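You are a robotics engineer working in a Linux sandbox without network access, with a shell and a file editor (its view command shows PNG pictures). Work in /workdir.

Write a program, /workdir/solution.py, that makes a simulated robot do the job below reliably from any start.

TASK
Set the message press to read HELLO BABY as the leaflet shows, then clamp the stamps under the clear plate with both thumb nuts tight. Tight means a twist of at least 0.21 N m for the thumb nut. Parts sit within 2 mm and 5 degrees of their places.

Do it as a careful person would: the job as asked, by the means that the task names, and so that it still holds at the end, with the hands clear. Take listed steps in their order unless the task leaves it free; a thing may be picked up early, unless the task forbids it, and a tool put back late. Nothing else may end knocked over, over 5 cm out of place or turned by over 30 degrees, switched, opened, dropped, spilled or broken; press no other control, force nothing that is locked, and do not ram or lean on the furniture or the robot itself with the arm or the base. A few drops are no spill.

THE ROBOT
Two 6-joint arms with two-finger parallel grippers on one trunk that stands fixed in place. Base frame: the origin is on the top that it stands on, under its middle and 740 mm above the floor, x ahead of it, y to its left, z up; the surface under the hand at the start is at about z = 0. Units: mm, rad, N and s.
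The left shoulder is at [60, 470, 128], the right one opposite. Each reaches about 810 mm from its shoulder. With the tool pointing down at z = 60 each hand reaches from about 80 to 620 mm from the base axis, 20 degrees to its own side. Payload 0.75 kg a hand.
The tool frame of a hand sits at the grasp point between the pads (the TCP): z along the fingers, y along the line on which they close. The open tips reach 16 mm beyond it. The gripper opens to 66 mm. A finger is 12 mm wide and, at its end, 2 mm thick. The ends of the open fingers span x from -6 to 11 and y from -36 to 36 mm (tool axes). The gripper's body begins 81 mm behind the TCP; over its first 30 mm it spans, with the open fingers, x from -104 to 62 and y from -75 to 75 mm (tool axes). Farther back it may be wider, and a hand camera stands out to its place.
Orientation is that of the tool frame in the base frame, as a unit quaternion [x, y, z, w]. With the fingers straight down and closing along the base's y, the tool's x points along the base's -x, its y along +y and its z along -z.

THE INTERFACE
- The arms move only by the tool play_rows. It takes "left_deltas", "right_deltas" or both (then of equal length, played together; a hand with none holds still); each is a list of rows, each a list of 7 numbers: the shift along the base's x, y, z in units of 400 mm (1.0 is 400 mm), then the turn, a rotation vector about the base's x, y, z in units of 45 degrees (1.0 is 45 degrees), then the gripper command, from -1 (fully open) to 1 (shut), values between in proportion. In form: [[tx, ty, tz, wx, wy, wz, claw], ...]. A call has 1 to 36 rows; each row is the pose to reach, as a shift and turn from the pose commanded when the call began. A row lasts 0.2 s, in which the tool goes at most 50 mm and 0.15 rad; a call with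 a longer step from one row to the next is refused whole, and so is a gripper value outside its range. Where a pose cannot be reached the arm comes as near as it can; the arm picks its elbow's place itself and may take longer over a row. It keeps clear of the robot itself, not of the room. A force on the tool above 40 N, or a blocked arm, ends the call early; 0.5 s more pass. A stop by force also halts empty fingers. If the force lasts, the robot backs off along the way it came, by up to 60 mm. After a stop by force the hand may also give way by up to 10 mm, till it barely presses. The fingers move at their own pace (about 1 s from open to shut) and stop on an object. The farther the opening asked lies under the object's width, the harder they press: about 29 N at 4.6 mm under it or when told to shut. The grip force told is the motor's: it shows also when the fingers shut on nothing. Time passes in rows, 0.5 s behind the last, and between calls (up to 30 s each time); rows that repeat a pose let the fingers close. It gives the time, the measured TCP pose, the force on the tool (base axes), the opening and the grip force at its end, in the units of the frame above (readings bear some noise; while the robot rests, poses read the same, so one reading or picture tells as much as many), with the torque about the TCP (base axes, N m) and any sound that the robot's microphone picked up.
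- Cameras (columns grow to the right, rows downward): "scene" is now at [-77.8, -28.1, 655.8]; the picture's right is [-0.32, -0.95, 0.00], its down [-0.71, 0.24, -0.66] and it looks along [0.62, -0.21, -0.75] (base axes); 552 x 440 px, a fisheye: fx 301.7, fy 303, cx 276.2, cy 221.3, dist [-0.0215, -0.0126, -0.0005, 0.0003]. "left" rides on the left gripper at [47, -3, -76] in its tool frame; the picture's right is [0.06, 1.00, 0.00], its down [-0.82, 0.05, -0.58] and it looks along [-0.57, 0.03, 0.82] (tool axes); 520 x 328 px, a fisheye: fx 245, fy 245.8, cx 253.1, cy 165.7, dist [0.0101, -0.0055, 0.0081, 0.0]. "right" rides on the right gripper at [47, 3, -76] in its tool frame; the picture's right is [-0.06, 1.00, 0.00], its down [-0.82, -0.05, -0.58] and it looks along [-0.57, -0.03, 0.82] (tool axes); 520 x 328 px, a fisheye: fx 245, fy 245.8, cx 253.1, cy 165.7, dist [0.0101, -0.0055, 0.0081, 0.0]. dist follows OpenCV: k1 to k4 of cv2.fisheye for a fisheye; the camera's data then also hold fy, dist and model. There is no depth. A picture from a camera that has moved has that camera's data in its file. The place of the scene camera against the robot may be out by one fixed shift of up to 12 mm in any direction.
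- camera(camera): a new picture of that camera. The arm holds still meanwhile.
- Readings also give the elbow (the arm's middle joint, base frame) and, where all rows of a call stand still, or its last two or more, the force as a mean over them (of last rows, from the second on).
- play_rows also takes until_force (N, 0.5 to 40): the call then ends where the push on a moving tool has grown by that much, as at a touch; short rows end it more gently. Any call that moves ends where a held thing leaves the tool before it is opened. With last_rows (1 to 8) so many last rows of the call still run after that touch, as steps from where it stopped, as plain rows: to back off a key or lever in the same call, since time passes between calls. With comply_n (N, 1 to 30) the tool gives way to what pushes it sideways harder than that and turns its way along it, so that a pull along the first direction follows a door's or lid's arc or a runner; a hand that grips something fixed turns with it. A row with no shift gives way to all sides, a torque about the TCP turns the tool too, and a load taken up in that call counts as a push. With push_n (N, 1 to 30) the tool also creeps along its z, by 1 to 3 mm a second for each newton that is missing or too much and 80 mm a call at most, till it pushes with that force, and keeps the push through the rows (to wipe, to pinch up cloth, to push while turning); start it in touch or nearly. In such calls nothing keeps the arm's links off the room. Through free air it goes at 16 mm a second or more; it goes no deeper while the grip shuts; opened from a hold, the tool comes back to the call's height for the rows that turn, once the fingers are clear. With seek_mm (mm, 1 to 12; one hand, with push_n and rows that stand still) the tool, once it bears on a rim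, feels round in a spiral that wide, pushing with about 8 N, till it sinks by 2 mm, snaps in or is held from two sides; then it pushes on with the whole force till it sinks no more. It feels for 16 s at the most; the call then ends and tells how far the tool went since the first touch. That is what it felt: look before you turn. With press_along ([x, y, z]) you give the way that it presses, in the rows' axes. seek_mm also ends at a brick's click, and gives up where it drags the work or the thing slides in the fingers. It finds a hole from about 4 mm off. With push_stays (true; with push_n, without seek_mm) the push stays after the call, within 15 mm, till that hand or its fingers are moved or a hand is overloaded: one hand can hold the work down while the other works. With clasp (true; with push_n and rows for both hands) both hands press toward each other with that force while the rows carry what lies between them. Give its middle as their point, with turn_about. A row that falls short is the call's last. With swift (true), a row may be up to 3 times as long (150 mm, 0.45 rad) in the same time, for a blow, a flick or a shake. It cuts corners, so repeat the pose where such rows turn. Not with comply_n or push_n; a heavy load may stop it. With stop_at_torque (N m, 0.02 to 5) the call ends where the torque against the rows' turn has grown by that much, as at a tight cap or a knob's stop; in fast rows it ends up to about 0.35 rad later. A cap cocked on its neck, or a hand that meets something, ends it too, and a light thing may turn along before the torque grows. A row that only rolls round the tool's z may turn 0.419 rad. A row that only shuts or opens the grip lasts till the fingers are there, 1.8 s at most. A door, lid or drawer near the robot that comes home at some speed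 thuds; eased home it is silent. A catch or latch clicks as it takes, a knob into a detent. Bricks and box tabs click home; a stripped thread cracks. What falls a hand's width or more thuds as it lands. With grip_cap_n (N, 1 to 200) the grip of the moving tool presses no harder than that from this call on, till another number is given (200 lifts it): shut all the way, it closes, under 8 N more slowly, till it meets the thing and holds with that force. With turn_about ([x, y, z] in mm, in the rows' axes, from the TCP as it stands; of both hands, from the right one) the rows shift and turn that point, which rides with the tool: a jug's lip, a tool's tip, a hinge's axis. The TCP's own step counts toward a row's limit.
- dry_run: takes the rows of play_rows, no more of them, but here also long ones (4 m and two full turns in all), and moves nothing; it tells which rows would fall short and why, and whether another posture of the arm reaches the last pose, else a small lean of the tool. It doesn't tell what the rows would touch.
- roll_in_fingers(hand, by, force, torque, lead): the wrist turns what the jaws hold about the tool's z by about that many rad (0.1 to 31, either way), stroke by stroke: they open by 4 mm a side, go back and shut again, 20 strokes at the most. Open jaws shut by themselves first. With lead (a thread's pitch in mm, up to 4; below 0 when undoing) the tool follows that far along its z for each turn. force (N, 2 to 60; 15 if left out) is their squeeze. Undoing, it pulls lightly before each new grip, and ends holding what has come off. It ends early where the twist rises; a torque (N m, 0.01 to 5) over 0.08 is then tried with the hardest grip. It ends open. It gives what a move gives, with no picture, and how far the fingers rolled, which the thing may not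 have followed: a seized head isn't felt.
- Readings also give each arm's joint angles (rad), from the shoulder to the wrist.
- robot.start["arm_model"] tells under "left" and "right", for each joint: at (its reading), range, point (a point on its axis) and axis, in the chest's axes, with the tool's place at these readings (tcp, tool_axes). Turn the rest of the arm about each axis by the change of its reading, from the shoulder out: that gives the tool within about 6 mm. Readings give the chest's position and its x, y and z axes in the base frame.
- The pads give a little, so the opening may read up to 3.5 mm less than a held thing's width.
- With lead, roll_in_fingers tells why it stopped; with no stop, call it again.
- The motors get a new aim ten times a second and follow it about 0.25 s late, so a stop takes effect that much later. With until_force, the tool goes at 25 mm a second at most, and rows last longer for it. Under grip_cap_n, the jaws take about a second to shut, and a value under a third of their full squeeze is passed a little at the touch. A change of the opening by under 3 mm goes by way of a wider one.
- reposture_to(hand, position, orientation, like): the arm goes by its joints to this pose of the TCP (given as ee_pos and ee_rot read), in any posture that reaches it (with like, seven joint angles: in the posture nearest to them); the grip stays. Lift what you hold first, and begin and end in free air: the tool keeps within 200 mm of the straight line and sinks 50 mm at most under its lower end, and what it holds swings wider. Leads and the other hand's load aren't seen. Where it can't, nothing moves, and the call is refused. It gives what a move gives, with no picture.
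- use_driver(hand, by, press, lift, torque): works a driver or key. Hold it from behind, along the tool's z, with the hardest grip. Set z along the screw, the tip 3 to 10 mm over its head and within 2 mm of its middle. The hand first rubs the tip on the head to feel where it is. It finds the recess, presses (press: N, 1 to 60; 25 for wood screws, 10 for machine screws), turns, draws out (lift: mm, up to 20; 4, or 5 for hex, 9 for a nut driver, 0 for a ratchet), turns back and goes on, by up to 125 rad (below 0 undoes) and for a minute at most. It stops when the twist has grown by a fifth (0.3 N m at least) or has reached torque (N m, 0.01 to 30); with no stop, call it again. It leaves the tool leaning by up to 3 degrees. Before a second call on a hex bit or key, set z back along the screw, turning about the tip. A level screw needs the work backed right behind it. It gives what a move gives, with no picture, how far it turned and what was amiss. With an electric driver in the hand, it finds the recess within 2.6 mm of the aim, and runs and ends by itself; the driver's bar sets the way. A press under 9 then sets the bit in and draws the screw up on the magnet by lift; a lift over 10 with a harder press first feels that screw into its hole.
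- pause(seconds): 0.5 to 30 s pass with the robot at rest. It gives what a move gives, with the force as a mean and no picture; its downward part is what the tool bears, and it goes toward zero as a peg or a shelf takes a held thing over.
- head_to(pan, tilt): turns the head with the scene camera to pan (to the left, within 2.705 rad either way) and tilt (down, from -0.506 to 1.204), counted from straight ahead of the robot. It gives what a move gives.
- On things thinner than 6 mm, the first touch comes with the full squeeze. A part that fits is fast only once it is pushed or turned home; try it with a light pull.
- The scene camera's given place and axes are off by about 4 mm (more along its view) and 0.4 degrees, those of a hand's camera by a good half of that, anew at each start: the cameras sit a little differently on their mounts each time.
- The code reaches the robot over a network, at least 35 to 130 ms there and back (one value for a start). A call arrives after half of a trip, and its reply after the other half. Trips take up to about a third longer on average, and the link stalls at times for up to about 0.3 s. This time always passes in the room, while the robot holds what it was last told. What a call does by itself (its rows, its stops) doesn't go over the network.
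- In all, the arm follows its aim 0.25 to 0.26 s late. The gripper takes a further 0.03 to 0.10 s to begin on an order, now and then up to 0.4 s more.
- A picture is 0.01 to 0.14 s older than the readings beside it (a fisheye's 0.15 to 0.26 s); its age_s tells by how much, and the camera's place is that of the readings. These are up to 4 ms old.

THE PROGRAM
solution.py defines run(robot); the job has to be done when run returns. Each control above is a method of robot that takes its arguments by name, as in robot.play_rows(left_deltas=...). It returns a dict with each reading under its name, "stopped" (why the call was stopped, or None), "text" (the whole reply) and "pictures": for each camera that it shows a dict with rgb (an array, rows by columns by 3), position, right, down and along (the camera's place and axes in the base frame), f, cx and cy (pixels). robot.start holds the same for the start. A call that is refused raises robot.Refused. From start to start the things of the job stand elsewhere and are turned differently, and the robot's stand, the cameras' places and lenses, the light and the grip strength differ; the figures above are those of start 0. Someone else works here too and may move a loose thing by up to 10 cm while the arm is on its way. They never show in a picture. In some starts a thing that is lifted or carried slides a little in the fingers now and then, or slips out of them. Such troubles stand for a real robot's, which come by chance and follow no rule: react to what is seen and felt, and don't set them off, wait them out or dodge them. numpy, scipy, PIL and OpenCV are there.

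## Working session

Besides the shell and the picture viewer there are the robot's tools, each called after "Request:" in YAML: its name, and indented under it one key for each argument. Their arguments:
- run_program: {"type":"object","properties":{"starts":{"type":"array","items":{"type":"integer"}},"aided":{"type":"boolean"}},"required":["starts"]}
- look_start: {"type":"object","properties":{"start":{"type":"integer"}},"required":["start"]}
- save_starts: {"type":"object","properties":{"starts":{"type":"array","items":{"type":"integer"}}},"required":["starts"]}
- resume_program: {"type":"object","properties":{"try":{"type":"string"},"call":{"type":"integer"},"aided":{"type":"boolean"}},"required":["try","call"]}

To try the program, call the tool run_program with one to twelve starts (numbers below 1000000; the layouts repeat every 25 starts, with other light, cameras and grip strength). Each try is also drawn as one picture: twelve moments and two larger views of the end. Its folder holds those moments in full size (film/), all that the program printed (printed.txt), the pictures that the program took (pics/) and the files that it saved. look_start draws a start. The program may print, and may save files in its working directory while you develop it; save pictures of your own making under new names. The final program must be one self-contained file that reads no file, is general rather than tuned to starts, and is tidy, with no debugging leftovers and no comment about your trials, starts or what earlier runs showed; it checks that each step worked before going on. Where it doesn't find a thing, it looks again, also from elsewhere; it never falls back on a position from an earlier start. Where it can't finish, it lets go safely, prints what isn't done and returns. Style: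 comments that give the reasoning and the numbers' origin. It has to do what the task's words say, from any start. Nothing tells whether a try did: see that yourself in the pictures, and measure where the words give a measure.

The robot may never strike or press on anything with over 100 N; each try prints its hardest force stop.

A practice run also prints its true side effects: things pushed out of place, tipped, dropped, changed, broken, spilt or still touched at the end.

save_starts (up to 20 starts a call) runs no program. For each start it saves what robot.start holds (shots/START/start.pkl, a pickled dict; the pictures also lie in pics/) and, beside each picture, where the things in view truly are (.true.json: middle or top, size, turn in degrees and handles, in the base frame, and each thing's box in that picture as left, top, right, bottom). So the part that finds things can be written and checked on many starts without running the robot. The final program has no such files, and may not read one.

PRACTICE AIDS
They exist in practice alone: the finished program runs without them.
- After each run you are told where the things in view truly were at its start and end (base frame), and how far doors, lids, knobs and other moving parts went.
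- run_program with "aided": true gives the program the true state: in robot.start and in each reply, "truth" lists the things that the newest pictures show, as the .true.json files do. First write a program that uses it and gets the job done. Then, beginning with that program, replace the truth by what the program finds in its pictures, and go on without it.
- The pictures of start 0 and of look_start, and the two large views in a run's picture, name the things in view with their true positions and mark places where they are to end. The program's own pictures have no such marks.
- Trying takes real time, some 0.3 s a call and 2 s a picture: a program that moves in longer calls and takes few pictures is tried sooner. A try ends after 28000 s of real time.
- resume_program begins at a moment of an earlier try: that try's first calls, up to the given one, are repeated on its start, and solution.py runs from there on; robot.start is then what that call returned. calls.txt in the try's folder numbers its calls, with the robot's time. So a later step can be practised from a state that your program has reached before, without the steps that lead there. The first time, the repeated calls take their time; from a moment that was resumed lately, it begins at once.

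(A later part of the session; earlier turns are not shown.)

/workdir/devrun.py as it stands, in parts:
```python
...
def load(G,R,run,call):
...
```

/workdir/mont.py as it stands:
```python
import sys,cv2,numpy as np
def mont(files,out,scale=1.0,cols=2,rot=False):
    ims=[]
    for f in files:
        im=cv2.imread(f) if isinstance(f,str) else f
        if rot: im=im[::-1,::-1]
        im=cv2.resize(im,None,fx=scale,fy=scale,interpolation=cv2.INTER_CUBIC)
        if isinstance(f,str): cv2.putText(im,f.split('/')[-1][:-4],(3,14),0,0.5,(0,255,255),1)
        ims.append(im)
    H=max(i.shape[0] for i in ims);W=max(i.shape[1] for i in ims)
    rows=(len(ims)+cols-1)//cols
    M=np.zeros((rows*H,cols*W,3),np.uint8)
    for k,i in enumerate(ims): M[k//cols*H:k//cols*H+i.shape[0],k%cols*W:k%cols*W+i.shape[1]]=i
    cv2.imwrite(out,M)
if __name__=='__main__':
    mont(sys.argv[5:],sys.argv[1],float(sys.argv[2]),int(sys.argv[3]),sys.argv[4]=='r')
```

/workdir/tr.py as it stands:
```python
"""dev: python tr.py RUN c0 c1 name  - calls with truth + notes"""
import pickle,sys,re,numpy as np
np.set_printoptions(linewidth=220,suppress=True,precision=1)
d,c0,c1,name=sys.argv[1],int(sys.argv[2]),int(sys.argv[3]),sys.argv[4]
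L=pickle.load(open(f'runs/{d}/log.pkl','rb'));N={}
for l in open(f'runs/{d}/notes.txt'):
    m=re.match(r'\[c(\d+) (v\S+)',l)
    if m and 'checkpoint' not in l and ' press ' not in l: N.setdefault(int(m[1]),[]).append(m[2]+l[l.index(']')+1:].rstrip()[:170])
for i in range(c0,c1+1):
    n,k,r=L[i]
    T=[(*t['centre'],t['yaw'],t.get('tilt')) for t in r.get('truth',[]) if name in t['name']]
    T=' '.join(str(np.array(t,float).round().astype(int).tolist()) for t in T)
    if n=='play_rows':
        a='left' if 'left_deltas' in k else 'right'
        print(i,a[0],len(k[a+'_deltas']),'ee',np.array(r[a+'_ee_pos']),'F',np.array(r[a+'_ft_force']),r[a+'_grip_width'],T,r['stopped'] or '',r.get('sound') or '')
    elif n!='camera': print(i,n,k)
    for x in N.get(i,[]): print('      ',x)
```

```bash
cd /workdir; c=$(grep DROPPED runs/019_start51/notes.txt | tail -1 | sed 's/\[c\([0-9]*\).*/\1/'); python tr.py 019_start51 $((c-1)) $((c+150)) "letter b" | sed -E "s/\('stamp', \[[-0-9.]+, [-0-9.]+\], 0.0[0-3][0-9]*\),? ?//g" | cut -c1-170 | grep -v "^[0-9]* [lr] " | grep -v -E "nut None|  load|stock" | head -120
```

```text
       v87 DROPPED stamp B [ 290.6  -117.59   93.93] None
       v87 TROUBLE the arm was stopped: the held thing left
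       v87 MOVE stamp B [157.76 182.68   0.06] left 3.31 40.7 True [280.51 -94.18]
       v88   upright B B 0.99 0.84 0.28
       v88 measure stamp B [-1.29 -0.95 -1.16 -2.7   8.26 -9.72]
       v88   lower 1.86 -0.12 2.5
       v88   lower -0.54 -0.65 2.4
       v88 gripped stamp B 25.2 -1.51
       v90 attempt 0 2.14
       v91 insert [ -1.04  -1.08   5.97   5.33 -15.36  -3.11] 5.59
       v92 insert [ 0.24 -0.01  0.04  4.64 -4.48  1.97] 2.87
       v93 insert [ 0.08 -0.03  0.04  6.28  3.72  4.12] 2.94
       v94 seated? stamp B B 0.98 0.87 [ 0.08 -0.16  0.02 -1.87 -0.52  1.86]
       v94 MOVE stamp A [466.44 -34.43   0.12] right 3.3 40.7 True [ 280.35 -119.75]
       v95   upright A A 0.98 0.81 0.69
       v95 measure stamp A [  1.27  -0.55  -1.34  -6.84 -16.27  -1.59]
       v95   lower -0.01 -2.03 2.1
       v95 gripped stamp A 25.0 -2.14
       v97 attempt 0 4.74
       v98 insert [ -2.39  17.26  16.48  57.11 -23.12  14.66] 17.71
       v99 insert [ -1.75  17.5   15.88  60.28 -21.24  10.83] 22.85
       v100 attempt 1 -0.11
       v101 insert [ -2.15  14.77  21.57  42.55 -23.14  20.31] 20.86
       v102 insert [ -2.09  14.59  21.56  18.98 -31.59  18.06] 26.44
       v103 TROUBLE the stamp A lies too deep in the fingers
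       v104   down 1 -0.24
       v104   down 4 3.09
       v104 MOVE stamp A [ 180.47 -119.08   -0.89] right 1.03 40.7 True [ 280.35 -119.75]
       v105   upright A A 0.98 0.87 0.38
       v105 measure stamp A [ 0.62 -0.25 -0.07  0.17 -0.5   8.45]
       v105   lower 1.86 -0.16 2.4
       v105   lower 0.37 0.19 2.2
       v105 gripped stamp A 24.8 -0.93
       v107 attempt 0 2.15
       v108 insert [  0.26  -0.14   0.64  -4.84 -10.5    1.32] 0.31
       v109 insert [  0.39  -0.13  -0.19  -4.25 -16.2   -0.58] 0.88
       v110 seated? stamp A A 0.98 0.8 [-0.09 -0.1  -0.07 -3.4   0.42  5.24]
       v112   upright L Y 0.26 0.4 0.2
       v112   upright Y Y 0.36 0.39 0.27
       v112 measure stamp None
       v113   upright L L 0.58 0.59 0.35
       v113   upright L L 0.54 0.59 0.36
       v113 measure stamp None
       v114   upright L L 0.62 0.57 0.22
       v114   upright L L 0.49 0.53 0.54
       v114 measure stamp None
       v115   upright R R 0.68 0.56 0.4
       v115   upright R R 0.68 0.57 0.79
       v115 measure stamp None
       v116   upright Y Y 0.52 0.23 0.05
       v116   upright Y Y 0.46 0.18 0.22
       v116 measure stamp None
402 head_to {'pan': 0.0, 'tilt': 1.2}
404 head_to {'pan': 0.6, 'tilt': 1.05}
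406 head_to {'pan': -0.6, 'tilt': 1.05}
       v117 measure stamp None
       v118 measure stamp None
       v119   upright L L 0.48 0.44 15.36
       v119   upright L L 0.48 0.44 15.39
       v119 measure stamp None
       v120   upright V V 0.45 0.18 0.09
       v120   upright V L 0.46 0.41 16.32
       v120 measure stamp None
       v122   upright L L 0.25 0.43 0.34
       v122   upright L L 0.25 0.45 0.12
       v122 measure stamp None
       v123   upright L L 0.6 0.55 0.5
       v123   upright L L 0.57 0.54 0.6
       v123 measure stamp None
       v124   upright O O 0.97 0.83 0.56
       v124 measure stamp O [-15.93  11.23  -4.48   7.55   6.18   3.22]
       v125   upright F F 0.5 0.61 0.42
       v125   upright F F 0.5 0.62 0.73
       v125 measure stamp None
       v126   upright L L 0.6 0.28 0.15
       v126   upright L L 0.59 0.29 0.51
       v126 measure stamp None
       v127   upright L L 0.53 0.24 0.29
       v127   upright L L 0.54 0.24 0.6
       v127 measure stamp None
       v134 measure stamp None
       v135 measure stamp None
       v136 measure stamp None
       v137 measure stamp None
       v140 measure stamp None
       v141   upright R R 0.68 0.56 0.29
       v141   upright R R 0.68 0.56 0.6
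       v141 measure stamp None
```

```bash
cd /workdir; python tr.py 019_start51 326 330 "letter b" | cut -c1-200;  python tr.py 019_start51 352 368 "letter" | grep -v load | cut -c1-100; python vw.py 019_start51 1.2 3 90 94 97 98 110 111
```

```text
326 l 5 ee [274.5 -85.3  54.1] F [ 1.3 -2.4  3.2] 25.2 [271, -93, 42, -90, 1] [275, -119, 29, -96, 47]  
       v90   load 0.84 0.84 [-0.01  0.4   0.18 21.8   0.68  0.43] 25.2 [0.84, 0.84, 0.86]
       v90 attempt 0 2.14
328 l 4 ee [274.3 -84.6  39.4] F [  5.2 -14.8   2.3] 25.2 [272, -93, 28, -90, 0] [275, -120, 29, -92, 47]  
       v91   load 0.86 0.86 [  0.35  -0.01   0.6    9.78 -14.5   -0.05] 25.2 [0.86, 0.87]
       v91 insert [ -1.04  -1.08   5.97   5.33 -15.36  -3.11] 5.59
330 l 3 ee [276.1 -84.   33.8] F [ 0.3 -2.   7.6] 25.2 [273, -92, 22, -90, 0] [275, -120, 29, -92, 47]  
       v99 insert [ -1.75  17.5   15.88  60.28 -21.24  10.83] 22.85
353 r 5 ee [ 267.4 -106.1   65. ] F [-2.4  3.2  7.5] 25.1 [273, -92, 22, -90, 0] [318, -182, 22, 90,
       v100 attempt 1 -0.11
355 r 7 ee [ 271.8 -104.6   62.7] F [ 2.  20.8 23.4] 25.0 [274, -92, 22, -90, 0] [318, -182, 22, 90,
       v101 insert [ -2.15  14.77  21.57  42.55 -23.14  20.31] 20.86
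357 r 3 ee [ 271.9 -104.1   61.9] F [-7.6  8.1 36.7] 24.8 [274, -92, 22, -90, 1] [318, -182, 22, 90,
       v102 insert [ -2.09  14.59  21.56  18.98 -31.59  18.06] 26.44
359 r 5 ee [ 272.3 -116.6   71.6] F [-4.5  4.6 17.2] 24.8 [274, -92, 22, -90, 0] [318, -182, 22, 90,
       v103 TROUBLE the stamp A lies too deep in the fingers
361 r 2 ee [ 273.5 -117.8   72.1] F [-3.9  4.5 18.5] 24.8 [274, -92, 22, -90, 0] [318, -182, 22, 90,
362 r 8 ee [ 174.3 -139.    67.6] F [ 4.   5.7 -1.2] 24.8 [274, -92, 22, -90, 0] [318, -182, 22, 90,
363 r 6 ee [ 171.9 -121.5   48.4] F [0.6 0.7 3.6] 24.8 [274, -92, 22, -90, 0] [318, -182, 22, 90, 0]
365 r 4 ee [ 173.  -120.2   29.1] F [ 0.6 -0.6  5. ] 24.8 [274, -92, 22, -90, 0] [318, -182, 22, 90,
       v104   down 1 -0.24
366 r 3 ee [ 173.8 -118.9   29. ] F [ 0.  -1.2  9.9] 24.8 [274, -92, 22, -90, 0] [318, -182, 22, 90,
       v104   down 4 3.09
367 r 2 ee [ 173.8 -118.9   29.1] F [ 0.8  0.4 -2.7] 24.8 [274, -92, 22, -90, 0] [318, -182, 22, 90,
368 r 2 ee [ 173.7 -118.9   29.2] F [ 0.7  0.5 -3.1] 34.0 [274, -92, 22, -90, 0] [318, -182, 22, 90,
```

View /workdir/v/a.png

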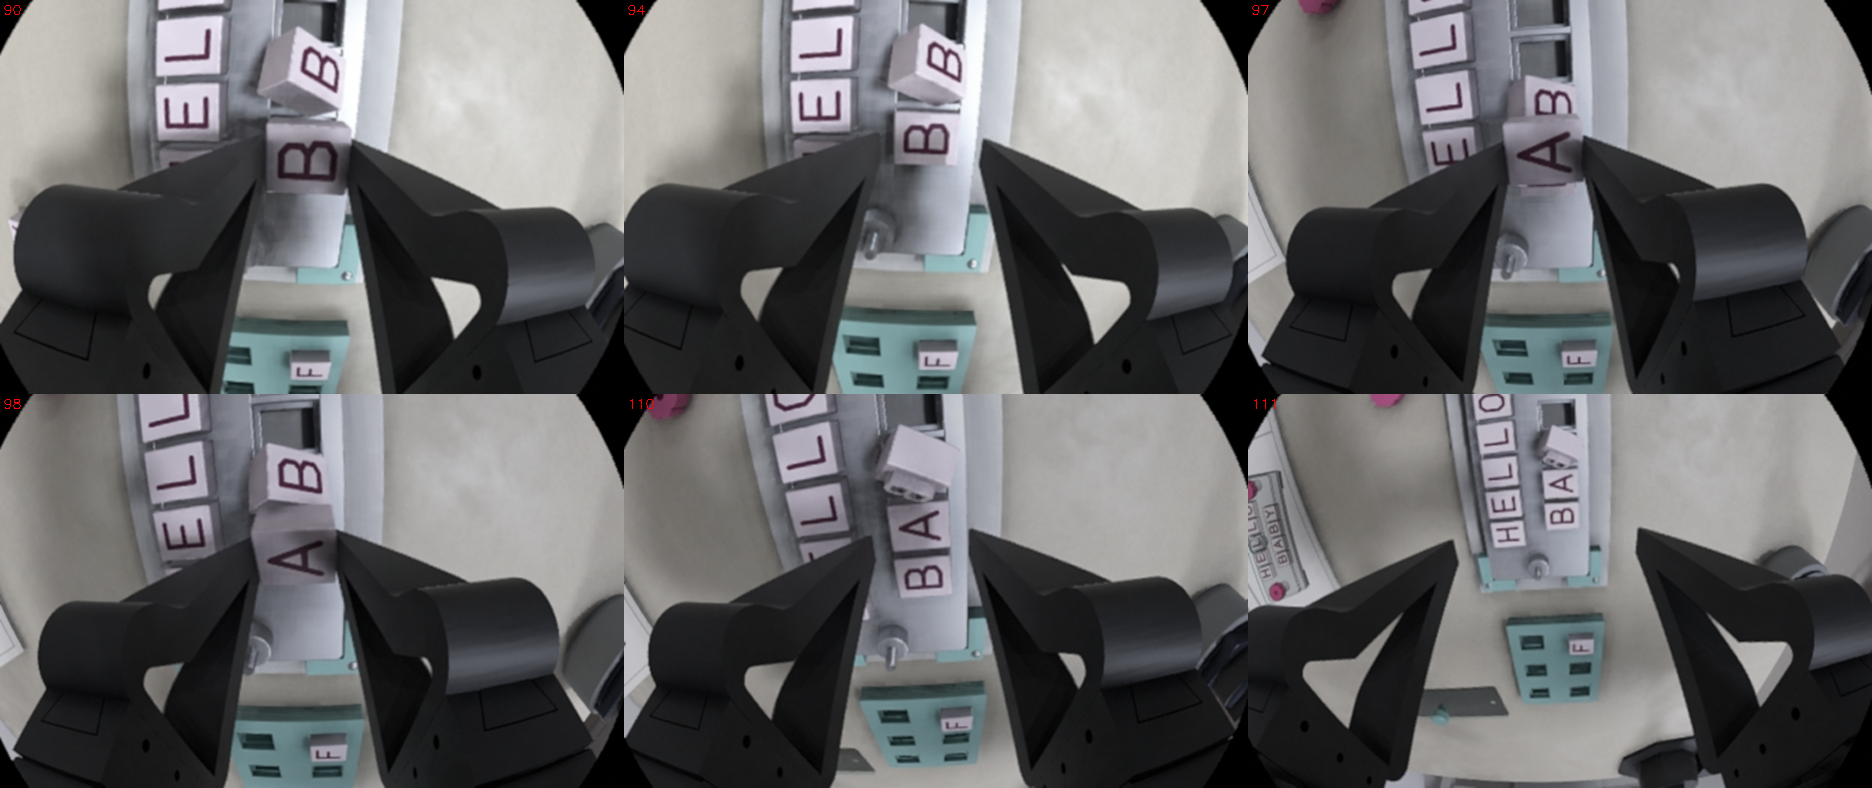

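```bash
cd /workdir; f(){ sed -E "s/\('stamp', \[[-0-9.]+, [-0-9.]+\], 0.0[0-3][0-9]*\),? ?//g" | cut -c1-190; }; c=$(grep DROPPED runs/019_start54/notes.txt | tail -1 | sed 's/\[c\([0-9]*\).*/\1/'); python tr.py 019_start54 $((c-1)) $((c+14)) "plate" | f | head -40; grep -n "plate" runs/019_start54/notes.txt | tail -8 | f; echo;  grep -E "DROPPED|nut" runs/019_start57/notes.txt | f | head -70; python - <<'EOF'
import pickle
L=pickle.load(open('/workdir/runs/019_start57/log.pkl','rb'));last=None
for c,(n,k,r) in enumerate(L):
    T=[(t['centre'],t.get('tilt')) for t in r.get('truth',[]) if 'nut' in t['name']]
    if T and T!=last and n=='camera': print(c,T)
    if n=='camera': last=T
EOF
```

```text
443 l 2 ee [324.2  69.2 104.8] F [ 6.1 -9.   0.2] 39.1 [328, 74, 35, -85, 1]  
444 l 2 ee [324.1  69.2 104.9] F [ 5.6 -8.2 -0.8] 39.1 [328, 74, 35, -85, 1]  
       v151 DROPPED plate [326.93  68.27 104.01] None
445 l 2 ee [323.5  70.1 105. ] F [ 1.6 -2.2 -1.5] 0.2 [328, 74, 35, -85, 1]  
       v151 TROUBLE the arm was stopped: the held thing left
446 l 2 ee [323.4  70.  105.2] F [ 1.5 -2.3 -2.5] 0.2 [328, 74, 35, -85, 1]  
447 l 2 ee [323.1  69.6 105.4] F [ 4.8 -5.3 -0.3] 9.8 [328, 74, 35, -85, 1]  
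448 l 5 ee [323.8  69.7 142.1] F [ 1.8 -0.9 -4.5] 9.8 [328, 74, 35, -85, 1]  
449 l 6 ee [316.4  74.7 168.8] F [ 1.7 -0.7 -3.9] 66.0 [328, 74, 35, -85, 1]  
       v152 stock [('stamp', [248.0, -110.0
451 l 15 ee [295.9 469.5 229.4] F [-0.9 -0.8 -4.5] 66.0 [328, 74, 35, -85, 1]  
452 head_to {'pan': 0.0, 'tilt': 1.2}
       v152 stock [('stamp', [248.0, -110.0
454 head_to {'pan': 0.6, 'tilt': 1.05}
       v152 stock [('stamp', [248.0, -110.0
456 head_to {'pan': -0.6, 'tilt': 1.05}
       v152 stock [('stamp', [248.0, -110.0
458 l 10 ee [402.5 585.   95.4] F [-6.2 -3.3 -1.4] 66.0 [328, 74, 35, -85, 1]  
2:[c4 v-1 t8] stock [('nut', [490.0, -88.0], 0.587), ('nut', [194.0, -290.0], 0.584), ('stamp', [484.0, 28.0], 0.125), ('stamp', [238.0, -494.0], 0.115), ('stamp', [284.0, 6.0], 0.112), ('st
38:[c50 v21 t116]   plate 0.97
39:[c50 v21 t116] measure plate [ 3.11  0.96  4.68  6.94 -2.57 30.55]
466:[c431 v149 t644] MOVE plate [405.04 115.18   0.79] left 4.62 42.4 False [140. -40.]
467:[c435 v150 t659]   plate 0.98
468:[c435 v150 t659] measure plate [ 0.18  0.23  1.67 -0.98  3.28  3.42]
471:[c439 v150 t665] gripped plate 27.0 -0.07
473:[c444 v151 t672] DROPPED plate [326.93  68.27 104.01] None

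[c4 v-1 t7] stock [('nut', [418.0, -22.0], 0.586), ('nut', [174.0, -318.0], 0.585), ('stamp', [394.0, 42.0], 0.131), ('stamp', [232.0, -488.0], 0.121), ('stamp', [180.0, 34.0], 0.119), ('sta
[c29 v11 t74]   nut 0.94
[c29 v11 t74] measure nut [  4.22  -0.38   0.89  -5.31  -1.75 208.31]
[c37 v15 t86]   nut 0.96
[c37 v15 t86] measure nut [  1.84  -4.6    1.07  -1.17  -8.65 -96.08]
[c300 v98 t492] MOVE nut [ 175.84 -322.6     0.13] right 0.54 41.4 True [300.33 -48.88]
[c303 v99 t499]   nut 0.93
[c303 v99 t499] measure nut [ 0.32 -0.48  0.92  0.78 10.19  1.7 ]
[c307 v99 t504] gripped nut 25.4 -0.92
[c312 v100 t510] DROPPED nut [ 180.48 -324.05   89.13] None
[c316 v100 t516] MOVE nut [422.22 -22.38   0.08] right 1.05 41.4 True [300.33 -48.88]
[c319 v101 t523]   nut 0.93
[c319 v101 t523] measure nut [0.86 1.43 1.2  4.47 2.48 5.61]
[c323 v101 t528] gripped nut 25.7 -1.44
[c328 v102 t534] DROPPED nut [420.64 -28.64  88.93] None
[c334 v103 t542] stock [('nut', [400.0, 28.0], 0.455), ('stamp', [304.0, -22.0], 0.043), ]
[c336 v104 t545] measure nut None
[c338 v105 t554] measure nut None
[c342 v106 t564]   nut 0.28
[c342 v106 t564] measure nut None
[c345 v107 t572]   nut 0.3
[c345 v107 t572] measure nut None
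[c348 v108 t579]   nut 0.41
[c348 v108 t579] measure nut None
[c351 v108 t585] stock [('nut', [400.0, 28.0], 0.455), ('nut', [176.0, -320.0], 0.585)]
[c354 v109 t591]   nut 0.87
[c354 v109 t591] measure nut [   3.52   -5.29    0.76   10.06   -4.36 -101.23]
[c354 v109 t591] MOVE nut [ 179.52 -325.29    0.17] right 0.4 41.4 True [300.33 -48.88]
[c357 v110 t596]   nut 0.95
[c357 v110 t596] measure nut [-1.5  -0.25  0.54 -8.59  2.3  -5.41]
[c361 v110 t602] gripped nut 25.7 -0.4
[c366 v111 t608] DROPPED nut [ 215.92 -240.37  101.68] None
[c372 v112 t616] stock [('nut', [400.0, 28.0], 0.455), ('nut', [218.0, -240.0], 0.573), ('stamp', [250.0, -106.0], 0.079), ('stamp', [298.0, -244.0], 0.069), ('stamp', [254.0, -188.0], 0.051
[c375 v113 t620]   nut 0.91
[c375 v113 t620] measure nut [ -0.82   1.32   1.37   2.38  -8.3  -44.44]
[c377 v114 t622] measure nut None
[c381 v116 t628] measure nut None
[c383 v117 t632] measure nut None
[c383 v117 t632] MOVE nut [ 217.18 -238.68    0.13] right 0.47 41.4 True [300.33 -48.88]
[c386 v118 t638]   nut 0.96
[c386 v118 t638] measure nut [-0.23 -0.31  0.3  -3.96  5.62  2.13]
[c390 v118 t643] gripped nut 25.4 -0.17
[c403 v123 t659]   nut 0.88
[c403 v123 t659] seated? nut [ 0.25  0.58  0.2   0.88 -7.86  0.  ]
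[c407 v124 t672]   nut 0.93
[c407 v124 t672] measure nut [-0.11  0.13 -0.29  1.75  1.36  4.69]
[c416 v125 t690]   nut 0.93
[c416 v125 t690] measure nut [  1.09  -0.36  -1.61  -1.13  -2.35 -29.4 ]
[c425 v126 t708]   nut 0.94
[c425 v126 t708] measure nut [ 0.13  0.41 -0.96 -0.24  0.16 28.81]
[c434 v127 t726]   nut 0.91
[c434 v127 t726] measure nut [  0.33  -0.29  -0.94   0.4   -0.17 -19.48]
[c443 v128 t744]   nut 0.92
[c443 v128 t744] measure nut [-0.15  0.34 -0.41  0.67  1.62 13.23]
[c453 v129 t764]   nut 0.89
[c453 v129 t764] measure nut [  0.35   0.47  -2.1   -1.05  -3.03 -11.68]
[c475 v130 t803]   nut 0.88
[c475 v130 t803] measure nut [-0.12 -0.29  0.04  1.78  1.19  1.71]
[c494 v131 t831]   nut 0.88
[c494 v131 t831] measure nut [  0.36  -0.26  -1.16  -1.81  -2.08 -41.75]
[c504 v131 t850] stock [('nut', [400.0, 28.0], 0.455), ]
[c506 v131 t852] stock [('nut', [400.0, 28.0], 0.455), ]
[c508 v131 t855] stock [('nut', [400.0, 28.0], 0.455), ('stamp', [582.0, 552.0], 0.046), ('stamp', [548.0, 552.0], 0.046), ('stamp', [654.0, 548.0], 0.045), ('stamp', [500.0, 558.0], 0.045),
[c510 v132 t858] measure nut None
[c512 v133 t861] measure nut None
[c514 v134 t863] measure nut None
[c517 v135 t868] measure nut None
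[c519 v136 t872] measure nut None
[c522 v137 t879] stock [('nut', [400.0, 28.0], 0.455), ]
[c525 v138 t889] stock [('nut', [400.0, 28.0], 0.455), ]
4 [([418.0, -19.0, 8.0], 0), ([171.0, -319.0, 8.0], 0)]
309 [([418.0, -19.0, 8.0], 0), ([172.0, -320.0, 37.0], 0)]
319 [([418.0, -19.0, 8.0], 0), ([173.0, -321.0, 8.0], 0)]
325 [([419.0, -18.0, 37.0], 0), ([173.0, -321.0, 8.0], 0)]
334 [([398.0, 26.0, 13.0], 90), ([173.0, -321.0, 8.0], 0)]
363 [([398.0, 26.0, 13.0], 90), ([174.0, -321.0, 36.0], 0)]
372 [([398.0, 26.0, 13.0], 90), ([212.0, -235.0, 8.0], 0)]
392 [([398.0, 26.0, 13.0], 90), ([213.0, -235.0, 35.0], 0)]
395 [([398.0, 26.0, 13.0], 90), ([296.0, -44.0, 70.0], 0)]
397 [([398.0, 26.0, 13.0], 90), ([295.0, -46.0, 52.0], 0)]
403 [([398.0, 26.0, 13.0], 90), ([295.0, -45.0, 52.0], 0)]
416 [([398.0, 26.0, 13.0], 90), ([294.0, -46.0, 51.0], 0)]
425 [([398.0, 26.0, 13.0], 90), ([295.0, -46.0, 50.0], 0)]
434 [([398.0, 26.0, 13.0], 90), ([294.0, -47.0, 49.0], 0)]
443 [([398.0, 26.0, 13.0], 90), ([295.0, -46.0, 48.0], 0)]
453 [([398.0, 26.0, 13.0], 90), ([294.0, -47.0, 47.0], 0)]
475 [([398.0, 26.0, 13.0], 90), ([295.0, -47.0, 46.0], 0)]
494 [([398.0, 26.0, 13.0], 90), ([294.0, -47.0, 46.0], 0)]
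```

```bash
cd /workdir; python - <<'EOF'
import pickle,glob,re
seen={}
for d in sorted(glob.glob('runs/01[5-9]*')):
    s=int(d.split('start')[1])%25
    if s in seen: continue
    L=pickle.load(open(d+'/log.pkl','rb'));T={}
    for n,k,r in L[:50]:
        for t in r.get('truth',[]):
            T.setdefault((t['name'],round(t['centre'][0]/15),round(t['centre'][1]/15)),t)
    seen[s]=[(t['name'],t['centre'],t.get('tilt')) for t in T.values() if (t.get('tilt') or 0)>1 and 'leaflet' not in t['name']]
for s in sorted(seen): print(s,seen[s])
EOF
python tr.py 019_start50 0 640 "zzz" | grep -B12 -A32 "held thing left" | cut -c1-170 | head -90
```

```text
0 [('letter o stamp', [370.0, -45.0, 12.0], 13), ('letter l stamp', [386.0, -210.0, 11.0], 90)]
1 []
2 []
3 [('letter y stamp', [244.0, 166.0, 11.0], 90)]
4 []
5 []
6 []
7 []
8 [('letter y stamp', [342.0, 2.0, 11.0], 90)]
9 [('letter y stamp', [342.0, 72.0, 11.0], 90)]
10 [('letter l stamp', [181.0, 13.0, 11.0], 90)]
11 []
12 []
13 []
14 []
15 []
16 []
17 [('letter o stamp', [218.0, 155.0, 12.0], 17)]
18 []
19 []
20 []
21 []
22 []
23 []
24 []
       v107   plate 0.88
       v107 measure plate [-5.2  -4.49 -2.06  4.6  -2.63  2.37]
354 r 4 ee [140.1  80.5  61. ] F [ 2.  17.   0.2] 42.2   
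       v108   plate 0.88
       v108 measure plate [ 0.16 -0.9  -2.54 -3.73 -0.48 -1.12]
356 r 4 ee [139.3  80.1  48.5] F [0.1 1.3 3.3] 42.2   
357 r 4 ee [139.1  79.1  34.7] F [-0.3 -1.   3. ] 42.2   
       v108   lower 1.13 -0.86 3.0
358 r 2 ee [139.2  78.6  33.6] F [-1.3  1.3  3.9] 27.0   
       v108 gripped plate 27.0 -2.01
359 r 5 ee [139.7  78.6  57.1] F [-0.1  0.5 -5.9] 27.0   
       v109   load 0.91 0.91 [0.76 0.22 0.41 4.09 0.21 3.19] 27.0 [0.91, 0.91, 0.91]
361 r 17 ee [176.4  35.  104. ] F [ -1.6 -11.6  -2.6] 0.1  stopped in row 9 (right hand): the held thing left the tool; the commanded pose is now the measured one 
       v109 TROUBLE the right arm was stopped: stopped in row 9 (right hand): the held thing left the tool; the commanded pose is now the measured one
362 r 2 ee [175.2  35.9 103.9] F [ -1.1 -12.9  -2.1] 0.1   
363 r 2 ee [175.7  35.9 104. ] F [-2.2 -8.9 -0.3] 10.0   
364 r 5 ee [175.6  37.2 133.3] F [-0.4  0.1 -4. ] 10.0   
365 r 25 ee [ 285.5 -486.1  226.7] F [-3.2  0.6 -3.1] 65.6   
366 l 24 ee [174.3  34.4 168.4] F [-0.7  6.9 -1.8] 66.3   
       v110 stock [('stamp', [318.0, 586.0], 0.027), ('stamp', [-90.0, -100.0], 0.026), ('stamp', [380.0, 572.0], 0.021), ('stamp', [216.0, 562.0], 0.021), ('stamp', [346
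368 l 6 ee [152.9  71.  144.8] F [ 2.6 -7.8  1.7] 66.3   
       v111   plate 0.89
       v111 measure plate [-0.48 -3.24  2.36 -6.37  7.33  9.96]
       v111 MOVE plate [146.93  71.14   0.91] right 0.63 42.4 True [ 297.33 -132.57]
370 l 24 ee [293.4 480.3 227.7] F [-3.2 -1.2 -2. ] 66.3   
371 r 19 ee [157.1  75.   76.1] F [ -2.5 -15.1  -2.9] 42.9   
372 r 4 ee [158.   75.3  65.3] F [-0.1  1.8  2.5] 42.9   
       v112   plate 0.88
       v112 measure plate [  5.94   5.94  -2.95   8.42 -10.69   6.1 ]
374 r 4 ee [151.7  70.9  62.4] F [ 2.7 16.8 -0.8] 42.9   
       v113   plate 0.9
       v113 measure plate [ 0.41  0.52 -2.78  1.26 -2.   -2.71]
376 r 4 ee [150.8  69.4  48.4] F [0.5 1.2 3.3] 42.9   
377 r 4 ee [151.4  70.1  36.2] F [0.3 2.7 2. ] 42.9   
       v113   lower 2.2 0.22 2.0
378 r 2 ee [152.5  70.4  32.8] F [0.7 3.4 2.1] 42.9   
       v113   lower -0.69 -0.46 2.1
379 r 2 ee [152.5  70.4  32.5] F [-0.4  3.2  4.1] 27.1   
       v113 gripped plate 27.1 -0.46
380 r 5 ee [152.6  69.4  59. ] F [ 0.2  0.3 -5.4] 27.1   
       v114   load 0.92 0.92 [ 0.08  0.15  1.32 -2.27  8.23  3.71] 27.1 [0.92, 0.92, 0.92]
382 r 12 ee [ 306.5 -131.8   98.4] F [ 4.7  8.7 -1. ] 27.1   
       v115   load 0.7 0.7 [-0.01 -0.08 -0.1   1.66  2.35  0.14] 27.1 [0.7, 0.7, 0.7]
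       v115 attempt 0 33.28
384 r 4 ee [ 305.2 -132.3   81.2] F [1.2 0.6 2.5] 27.1   
       v116   load 0.87 0.87 [-0.03 -0.09  0.06  1.25 -2.69 -0.42] 27.1 [0.87, 0.87]
```

```bash
cd /workdir; f(){ sed -E "s/\('stamp', \[[-0-9.]+, [-0-9.]+\], 0.0[0-9]*\),? ?//g" | cut -c1-150; }; grep -E "DROPPED|nut" runs/019_start62/notes.txt | f | sed -n '8,200p' | grep -v -E "  nut 0\.[89]|measure nut \[ *-?[01]\." | head -90; python - <<'EOF'
import pickle
L=pickle.load(open('/workdir/runs/019_start62/log.pkl','rb'));last=None
for c,(n,k,r) in enumerate(L):
    T=[(t['centre'],t.get('tilt')) for t in r.get('truth',[]) if 'nut' in t['name']]
    if T and T!=last and n=='camera': print(c,T)
    if n=='camera': last=T
EOF
```

```text
[c255 v79 t418] measure nut None
[c257 v80 t421] measure nut None
[c381 v120 t615] MOVE nut [ 130.36 -143.98    0.21] right 0.46 41.4 True [304.29 -39.6 ]
[c387 v121 t627] gripped nut 25.4 -1.37
[c392 v122 t634] DROPPED nut [261.89 -64.92 102.83] None
[c396 v122 t639] MOVE nut [458.22 -37.78   0.17] right 0.94 41.4 True [304.29 -39.6 ]
[c402 v123 t653] gripped nut 25.3 -2.23
[c417 v129 t674] seated? nut [ 0.36  0.29  0.   -5.06  1.11  0.  ]
[c521 v137 t870] stock [('nut', [118.0, -46.0], 0.389)]
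[c524 v138 t874]   nut 0.76
[c524 v138 t874] measure nut [ -10.35    7.81   -3.26    7.37    0.47 -227.89]
[c524 v138 t874] MOVE nut [107.65 -38.19   0.11] right 1.13 41.4 True [ 302.58 -207.59]
[c527 v139 t881]   nut 0.76
[c529 v140 t883]   nut 0.79
[c532 v140 t887] gripped nut 25.2 -1.3
[c545 v145 t904] seated? nut [inf inf inf inf inf inf]
[c547 v146 t908] seated? nut [inf inf inf inf inf inf]
[c549 v147 t913] seated? nut [inf inf inf inf inf inf]
[c551 v148 t916]   nut 0.72
[c553 v149 t919] seated? nut [inf inf inf inf inf inf]
[c555 v150 t921] seated? nut [inf inf inf inf inf inf]
[c555 v150 t921] MOVE nut [ 302.49 -208.22   45.61] right 0.03 41.4 True [ 302.58 -207.59]
[c558 v151 t926]   nut 0.75
[c560 v152 t928]   nut 0.74
[c564 v152 t933] gripped nut 25.4 -0.63
[c577 v157 t949] seated? nut [inf inf inf inf inf inf]
[c579 v158 t953] seated? nut [inf inf inf inf inf inf]
[c581 v159 t958] seated? nut [inf inf inf inf inf inf]
[c583 v160 t961]   nut 0.72
[c585 v161 t964] seated? nut [inf inf inf inf inf inf]
[c587 v162 t967] seated? nut [inf inf inf inf inf inf]
[c587 v162 t967] MOVE nut [ 302.27 -207.72   45.25] right 0.03 41.4 True [ 302.58 -207.59]
[c590 v163 t971]   nut 0.73
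[c592 v164 t973] seated? nut [inf inf inf inf inf inf]
[c594 v165 t976] seated? nut [inf inf inf inf inf inf]
[c594 v165 t976] MOVE nut [ 302.5  -207.89   44.93] right 0.03 41.4 True [ 302.58 -207.59]
[c597 v166 t980]   nut 0.73
[c599 v167 t982]   nut 0.75
[c603 v167 t988] gripped nut 25.4 -0.26
[c608 v168 t994] DROPPED nut [ 302.4  -205.82  102.8 ] None
[c614 v169 t1002] stock [('nut', [312.0, -262.0], 0.578), ]
[c617 v170 t1006] MOVE nut [ 312.26 -263.08    0.13] right 0.66 41.4 True [ 302.58 -207.59]
[c624 v171 t1017] gripped nut 25.3 0.07
[c637 v176 t1034] seated? nut [ 0.35  0.39  0.   -3.17  6.67  0.  ]
4 [([122.0, -150.0, 8.0], 0), ([450.0, -43.0, 8.0], 0)]
389 [([123.0, -151.0, 33.0], 0), ([450.0, -43.0, 8.0], 0)]
399 [([99.0, -45.0, 8.0], 180), ([450.0, -43.0, 8.0], 0)]
404 [([99.0, -45.0, 8.0], 180), ([450.0, -41.0, 34.0], 0)]
407 [([99.0, -45.0, 8.0], 180), ([296.0, -46.0, 69.0], 0)]
409 [([99.0, -45.0, 8.0], 180), ([294.0, -47.0, 54.0], 2)]
411 [([99.0, -45.0, 8.0], 180), ([294.0, -47.0, 52.0], 0)]
417 [([99.0, -45.0, 8.0], 180), ([295.0, -45.0, 52.0], 0)]
430 [([99.0, -45.0, 8.0], 180), ([295.0, -46.0, 51.0], 0)]
439 [([99.0, -45.0, 8.0], 180), ([294.0, -47.0, 50.0], 0)]
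448 [([99.0, -45.0, 8.0], 180), ([294.0, -47.0, 49.0], 0)]
459 [([99.0, -45.0, 8.0], 180), ([294.0, -47.0, 48.0], 0)]
481 [([99.0, -45.0, 8.0], 180), ([294.0, -47.0, 47.0], 0)]
503 [([99.0, -45.0, 8.0], 180), ([294.0, -47.0, 46.0], 0)]
534 [([98.0, -45.0, 35.0], 180), ([294.0, -47.0, 46.0], 0)]
537 [([297.0, -212.0, 73.0], 180), ([294.0, -47.0, 46.0], 0)]
539 [([294.0, -214.0, 55.0], 179), ([294.0, -47.0, 46.0], 0)]
545 [([294.0, -214.0, 46.0], 180), ([294.0, -47.0, 46.0], 0)]
566 [([295.0, -215.0, 73.0], 180), ([294.0, -47.0, 46.0], 0)]
569 [([298.0, -211.0, 76.0], 179), ([294.0, -47.0, 46.0], 0)]
571 [([294.0, -214.0, 55.0], 179), ([294.0, -47.0, 46.0], 0)]
577 [([294.0, -213.0, 46.0], 180), ([294.0, -46.0, 46.0], 0)]
605 [([293.0, -214.0, 72.0], 180), ([294.0, -45.0, 46.0], 0)]
614 [([306.0, -268.0, 8.0], 0), ([294.0, -45.0, 46.0], 0)]
626 [([306.0, -270.0, 34.0], 0), ([294.0, -45.0, 46.0], 0)]
629 [([297.0, -212.0, 71.0], 1), ([294.0, -45.0, 46.0], 0)]
631 [([294.0, -213.0, 52.0], 1), ([294.0, -45.0, 46.0], 0)]
633 [([294.0, -213.0, 52.0], 0), ([294.0, -45.0, 46.0], 0)]
650 [([294.0, -214.0, 51.0], 0), ([294.0, -46.0, 46.0], 0)]
659 [([294.0, -215.0, 50.0], 0), ([294.0, -47.0, 46.0], 0)]
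668 [([294.0, -215.0, 49.0], 0), ([294.0, -47.0, 46.0], 0)]
676 [([294.0, -214.0, 48.0], 0), ([295.0, -46.0, 46.0], 0)]
684 [([294.0, -214.0, 47.0], 0), ([295.0, -46.0, 46.0], 0)]
697 [([294.0, -215.0, 46.0], 0), ([294.0, -47.0, 46.0], 0)]
712 [([294.0, -214.0, 46.0], 0), ([295.0, -46.0, 46.0], 0)]
```

```bash
cd /workdir && ls && wc -l src/*.py && cat mk.sh final.sh build.sh && cat src/l_place.py
```

```text
__pycache__
an1.py
an10.py
an11.py
an12.py
an13.py
an14.py
an14_.py
an15.py
an16.py
an17.py
an18.py
an19.py
an2.py
an20.py
an21.py
an22.py
an23.py
an24.py
an25.py
an26.py
an27.py
an28.py
an29.py
an3.py
an30.py
an31.py
an32.py
an33.py
an34.py
an35.py
an36.py
an37.py
an38.py
an39.py
an4.py
an40.py
an41.py
an42.py
an43.py
an44.py
an45.py
an46.py
an47.py
an48.py
an49.py
an5.py
an50.py
an51.py
an52.py
an6.py
an7.py
an8.py
an9.py
ba.pkl
ba.py
ba2.pkl
ba2.py
ba3.py
build.sh
cmd.pkl
core.py
dev.py
devrun.py
dims.py
em.py
exp.py
exp2.py
final.sh
fing.py
kin0.py
let.pkl
let.py
lst.py
mk.sh
mont.py
pics
plot.py
runs
seat0.pkl
seat1.pkl
shots
solution.py
src
src_ctx4
src_ctx7
src_ctx8
start0
sv.py
sv2.py
sweep.py
top.py
tplan.py
tr.py
v
vis0.py
vw.py
x_drop.py
x_main.py
x_nut1.py
x_old10.py
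x_old8.py
x_old9.py
z_head.txt
z_run.py
zoom.py
   137 src/a_geom.py
   190 src/b_view.py
   155 src/c_models.py
    58 src/d_kin.py
   217 src/e_arm.py
   131 src/f_survey.py
   121 src/g_routes.py
    96 src/h_calibrate.py
   164 src/i_find.py
   138 src/j_things.py
   102 src/k_plan.py
   175 src/l_place.py
   319 src/m_job.py
  2003 total
#!/bin/bash
# dev build: solution.py = dev header + src + a main
cd /workdir; ./build.sh
( echo "import sys; sys.path.insert(0,'/workdir'); import devrun"; cat core.py ${1:-x_main.py} ) > solution.py
python -c "import ast;ast.parse(open('solution.py').read())"
#!/bin/bash
cd /workdir; ./build.sh
cat z_head.txt core.py z_run.py | grep -v '# DEV$' > solution.py
python -c "import ast;ast.parse(open('solution.py').read())"; grep -nE "note\(|checkpoint|devrun" solution.py; wc -l solution.py
#!/bin/bash
cat $(ls src/*.py | sort) > core.py


# ------------------------------------------------------------------ keeping track of the table

class Workplace:
    """The arms, and what is known of the things. All poses lie on the scene camera's map."""

    def __init__(self, robot):
        self.robot = robot
        self.arms = [Arm(robot, name) for name in ("left", "right")]
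        for arm in self.arms:
            seat_camera(arm)
        self.things, self.fixed, self.paper, self.trays = [], [], [], []
        self.press, self.lift, self.active, self.lost = None, 0.0, None, None

    def boxes(self, *without):
        return self.fixed + [b for thing in self.things if thing not in without for b in thing.boxes()]

    def space(self, arm):
        return Space(arm, self.boxes(arm.load), None if arm.load is None else apply(arm.held, arm.load.outline()))

    def park(self, arm):
        """Beside the table's middle, out of the scene camera's view of it and of the other arm's way."""
        self.space(arm).travel(pose(arm.shoulder + (230, 0, 100)) @ hand_down(), FULL_OPENING)

    def use(self, arm):
        """One arm works at a time."""
        if self.active not in (None, arm):
            self.park(self.active)
        self.active = arm

    def overview(self, pan):
        self.use(None)
        self.robot.head_to(pan=pan, tilt=1.2 - abs(pan) / 4)
        view = View(self.robot.camera(camera="scene")["pictures"]["scene"])
        view.pose = raised(view.pose, self.lift)
        return view

    def prepare(self):
        for arm in self.arms:
            self.park(arm)
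        self.find_fixtures()
        for arm in self.arms:
            self.use(arm)
            calibrate(arm, self.press, self.boxes())
        return True

    def take_inventory(self):
        self.inspect_all(SURE)
        # Things may have been moved meanwhile.
        self.take_stock(self.overview(0.0))
        self.inspect_all(SURE)
        return True

    def find_fixtures(self):
        for pan in (0.0, 0.45, -0.45):
            view = self.overview(pan)
            press = Survey(view).press()
            if press is not None:
                break
        else:
            raise Trouble("the press is not in view")
        # The press's size in the picture tells the error of the camera's height.
        self.press, self.lift = flat(*press[:2, 3], 0, yaw_of(press)), -press[2, 3]
        view.pose = raised(view.pose, self.lift)
        survey = Survey(view)
        survey.cover(press_boxes(self.press) + robot_boxes(self.arms))
        self.trays, leaflet = survey.trays(), survey.leaflet()
        self.fixed = press_boxes(self.press) + self.trays
        if leaflet is not None:
            self.paper = [leaflet_box(leaflet, 1, 12)]
            self.fixed.append(leaflet_box(leaflet @ flat(-4, 0), 150, 8))
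        self.take_stock(view)

    def take_stock(self, view, near=None):
        """Adds what the view shows and is not known yet. A hand's view counts only near the place looked at."""
        survey = Survey(view)
        # From afar, the grey of the press passes for pink.
        survey.cover(self.paper + robot_boxes(self.arms) + [b for t in self.things if t.placed for b in t.boxes()]
                     + press_boxes(self.press) * (near is None))
        for strength, kind, p in survey.small_things():
            reached = min(apart(p, pose(arm.shoulder)) for arm in self.arms) < 700 and -140 < p[0, 3] < 680
            if reached and abs(p[1, 3]) < 600 and (near is None or apart(p, near) < 150) and all(
                    apart(p, thing.middle) > 20 for thing in self.things):
                self.things.append((Nut if kind == "nut" else Stamp)(raised(p, self.floor_at(p)), strength))
        if not any(isinstance(thing, Plate) for thing in self.things) and (p := survey.plate()) is not None:
            self.things.append(Plate(p))
        note("stock", [(str(t), np.round(t.pose[:2, 3]).tolist(), round(t.strength, 3)) for t in self.things if not t.measured])  # DEV

    def floor_at(self, p):
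        """About how high a thing stands there: on the plate, the deck or a pocket's rim, in a tray, or on the table."""
        point = np.array([[*p[:2, 3], 11]])
        for plate in self.things:
            if isinstance(plate, Plate) and plate.placed and clearance(point + 25 * UP, plate.boxes()) < 2:
                return 40
        return 16 if clearance(point, press_boxes(self.press)) < 0 else 4 if clearance(point, self.trays) < -6 else 0

    def measure(self, thing, view, reach):
        """The pose at which the view shows the thing, within reach of where it was known to be, or None."""
        bottom = corners(moved(thing.pose, thing.body))[:, 2].min()
        p = thing.find(view, np.r_[thing.middle[:2, 3], bottom], reach)
        note("measure", thing, None if p is None else to_twist(inverse(thing.pose) @ p))  # DEV
        if p is None or any(t is not thing and t.placed and type(t) is type(thing) and
                            np.linalg.norm((t.pose - p)[:3, 3]) < 10 for t in self.things):
            return None
        # Away from the press, the arm's idea of its height is a few mm off; the floor tells better.
        floor = self.floor_at(p @ thing.body[0][0])
        level = resting(p, thing.body, floor)
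        thing.pose, thing.measured = level if floor < 10 and abs(level[2, 3] - p[2, 3]) < 6 else p, True
        self.things = [t for t in self.things if t is thing or t.placed or apart(t.middle, thing.middle) > 16]
        return p

    def lose(self, thing, near):
        self.things, self.lost = [t for t in self.things if t is not thing], near

    def look_at(self, target, depth, **ways):
        """A picture of the target from the nearer hand that has a place to take it from, or None."""
        for arm in sorted(self.arms, key=lambda a: apart(pose(target), pose(a.shoulder)) - 30 * (a is self.active)):
            p = self.space(arm).viewpoint(target, depth, **ways)
            if p is not None:
                self.use(arm)
                self.space(arm).travel(p, FULL_OPENING)
                return arm.look()
        return None

    def inspect(self, thing):
        """A close look; each further one is from another side."""
        ways = dict(yaws=[130 * thing.looks + d for d in (0, 40, -40)], leans=(20, 0, 35, -20)) if thing.looks else {}
        thing.looks += 1
        target = thing.middle[:3, 3]
        view = self.look_at(target, 120 if isinstance(thing, Plate) else 85, **ways)
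        if view is None or self.measure(thing, view, 18) is not None:
            return
        # A nut that was half hidden looks as faint as a stamp.
        nut = Nut(thing.pose)
        if isinstance(thing, Stamp) and self.measure(nut, view, 18) is not None:
            self.things.append(nut)
        elif pink_middle(view, target, 18, 0.04) is None and thing.looks > isinstance(thing, Plate):
            self.lose(thing, self.lost)

    def inspect_all(self, least):
        while todo := [t for t in self.things if not t.measured and t.looks < 3 and t.strength > least]:
            here = self.press if self.active is None else self.active.pose
            side = 0 if self.active is None else np.sign(self.active.shoulder[1])
            self.inspect(min(todo, key=lambda t: apart(t.pose, here) + 1000 * (t.pose[1, 3] * side < 0)))

    def look_round(self, near):
        view = self.look_at(near[:3, 3] * (1, 1, 0), 170)
        if view is not None:
            self.take_stock(view, near)

    def searches(self):
        """Ever wider ways to look for what is missing; each gives how faint a patch is then worth a close look."""
        yield SURE
        if self.lost is not None:
            near, self.lost = self.lost, None
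            self.look_round(near)
            yield SURE
        for pan in (0.0, 0.6, -0.6):
            self.take_stock(self.overview(pan))
            yield SURE
        for x, y in [self.press[:2, 3], *((x, y) for y in (400, 200, 0, -200, -400) for x in (60, 260, 460))]:
            self.look_round(flat(x, y))
            yield SURE
        yield 0.0

    def provide(self, kind, letter):
        """The loose things of this kind and letter. A lying stamp that hides its letter may be any."""
        for least in self.searches():
            self.inspect_all(least)
            for wanted in (letter, None):
                found = [t for t in self.things if isinstance(t, kind) and t.measured and not t.placed and t.letter == wanted]
                if found:
                    return found
        return []
```

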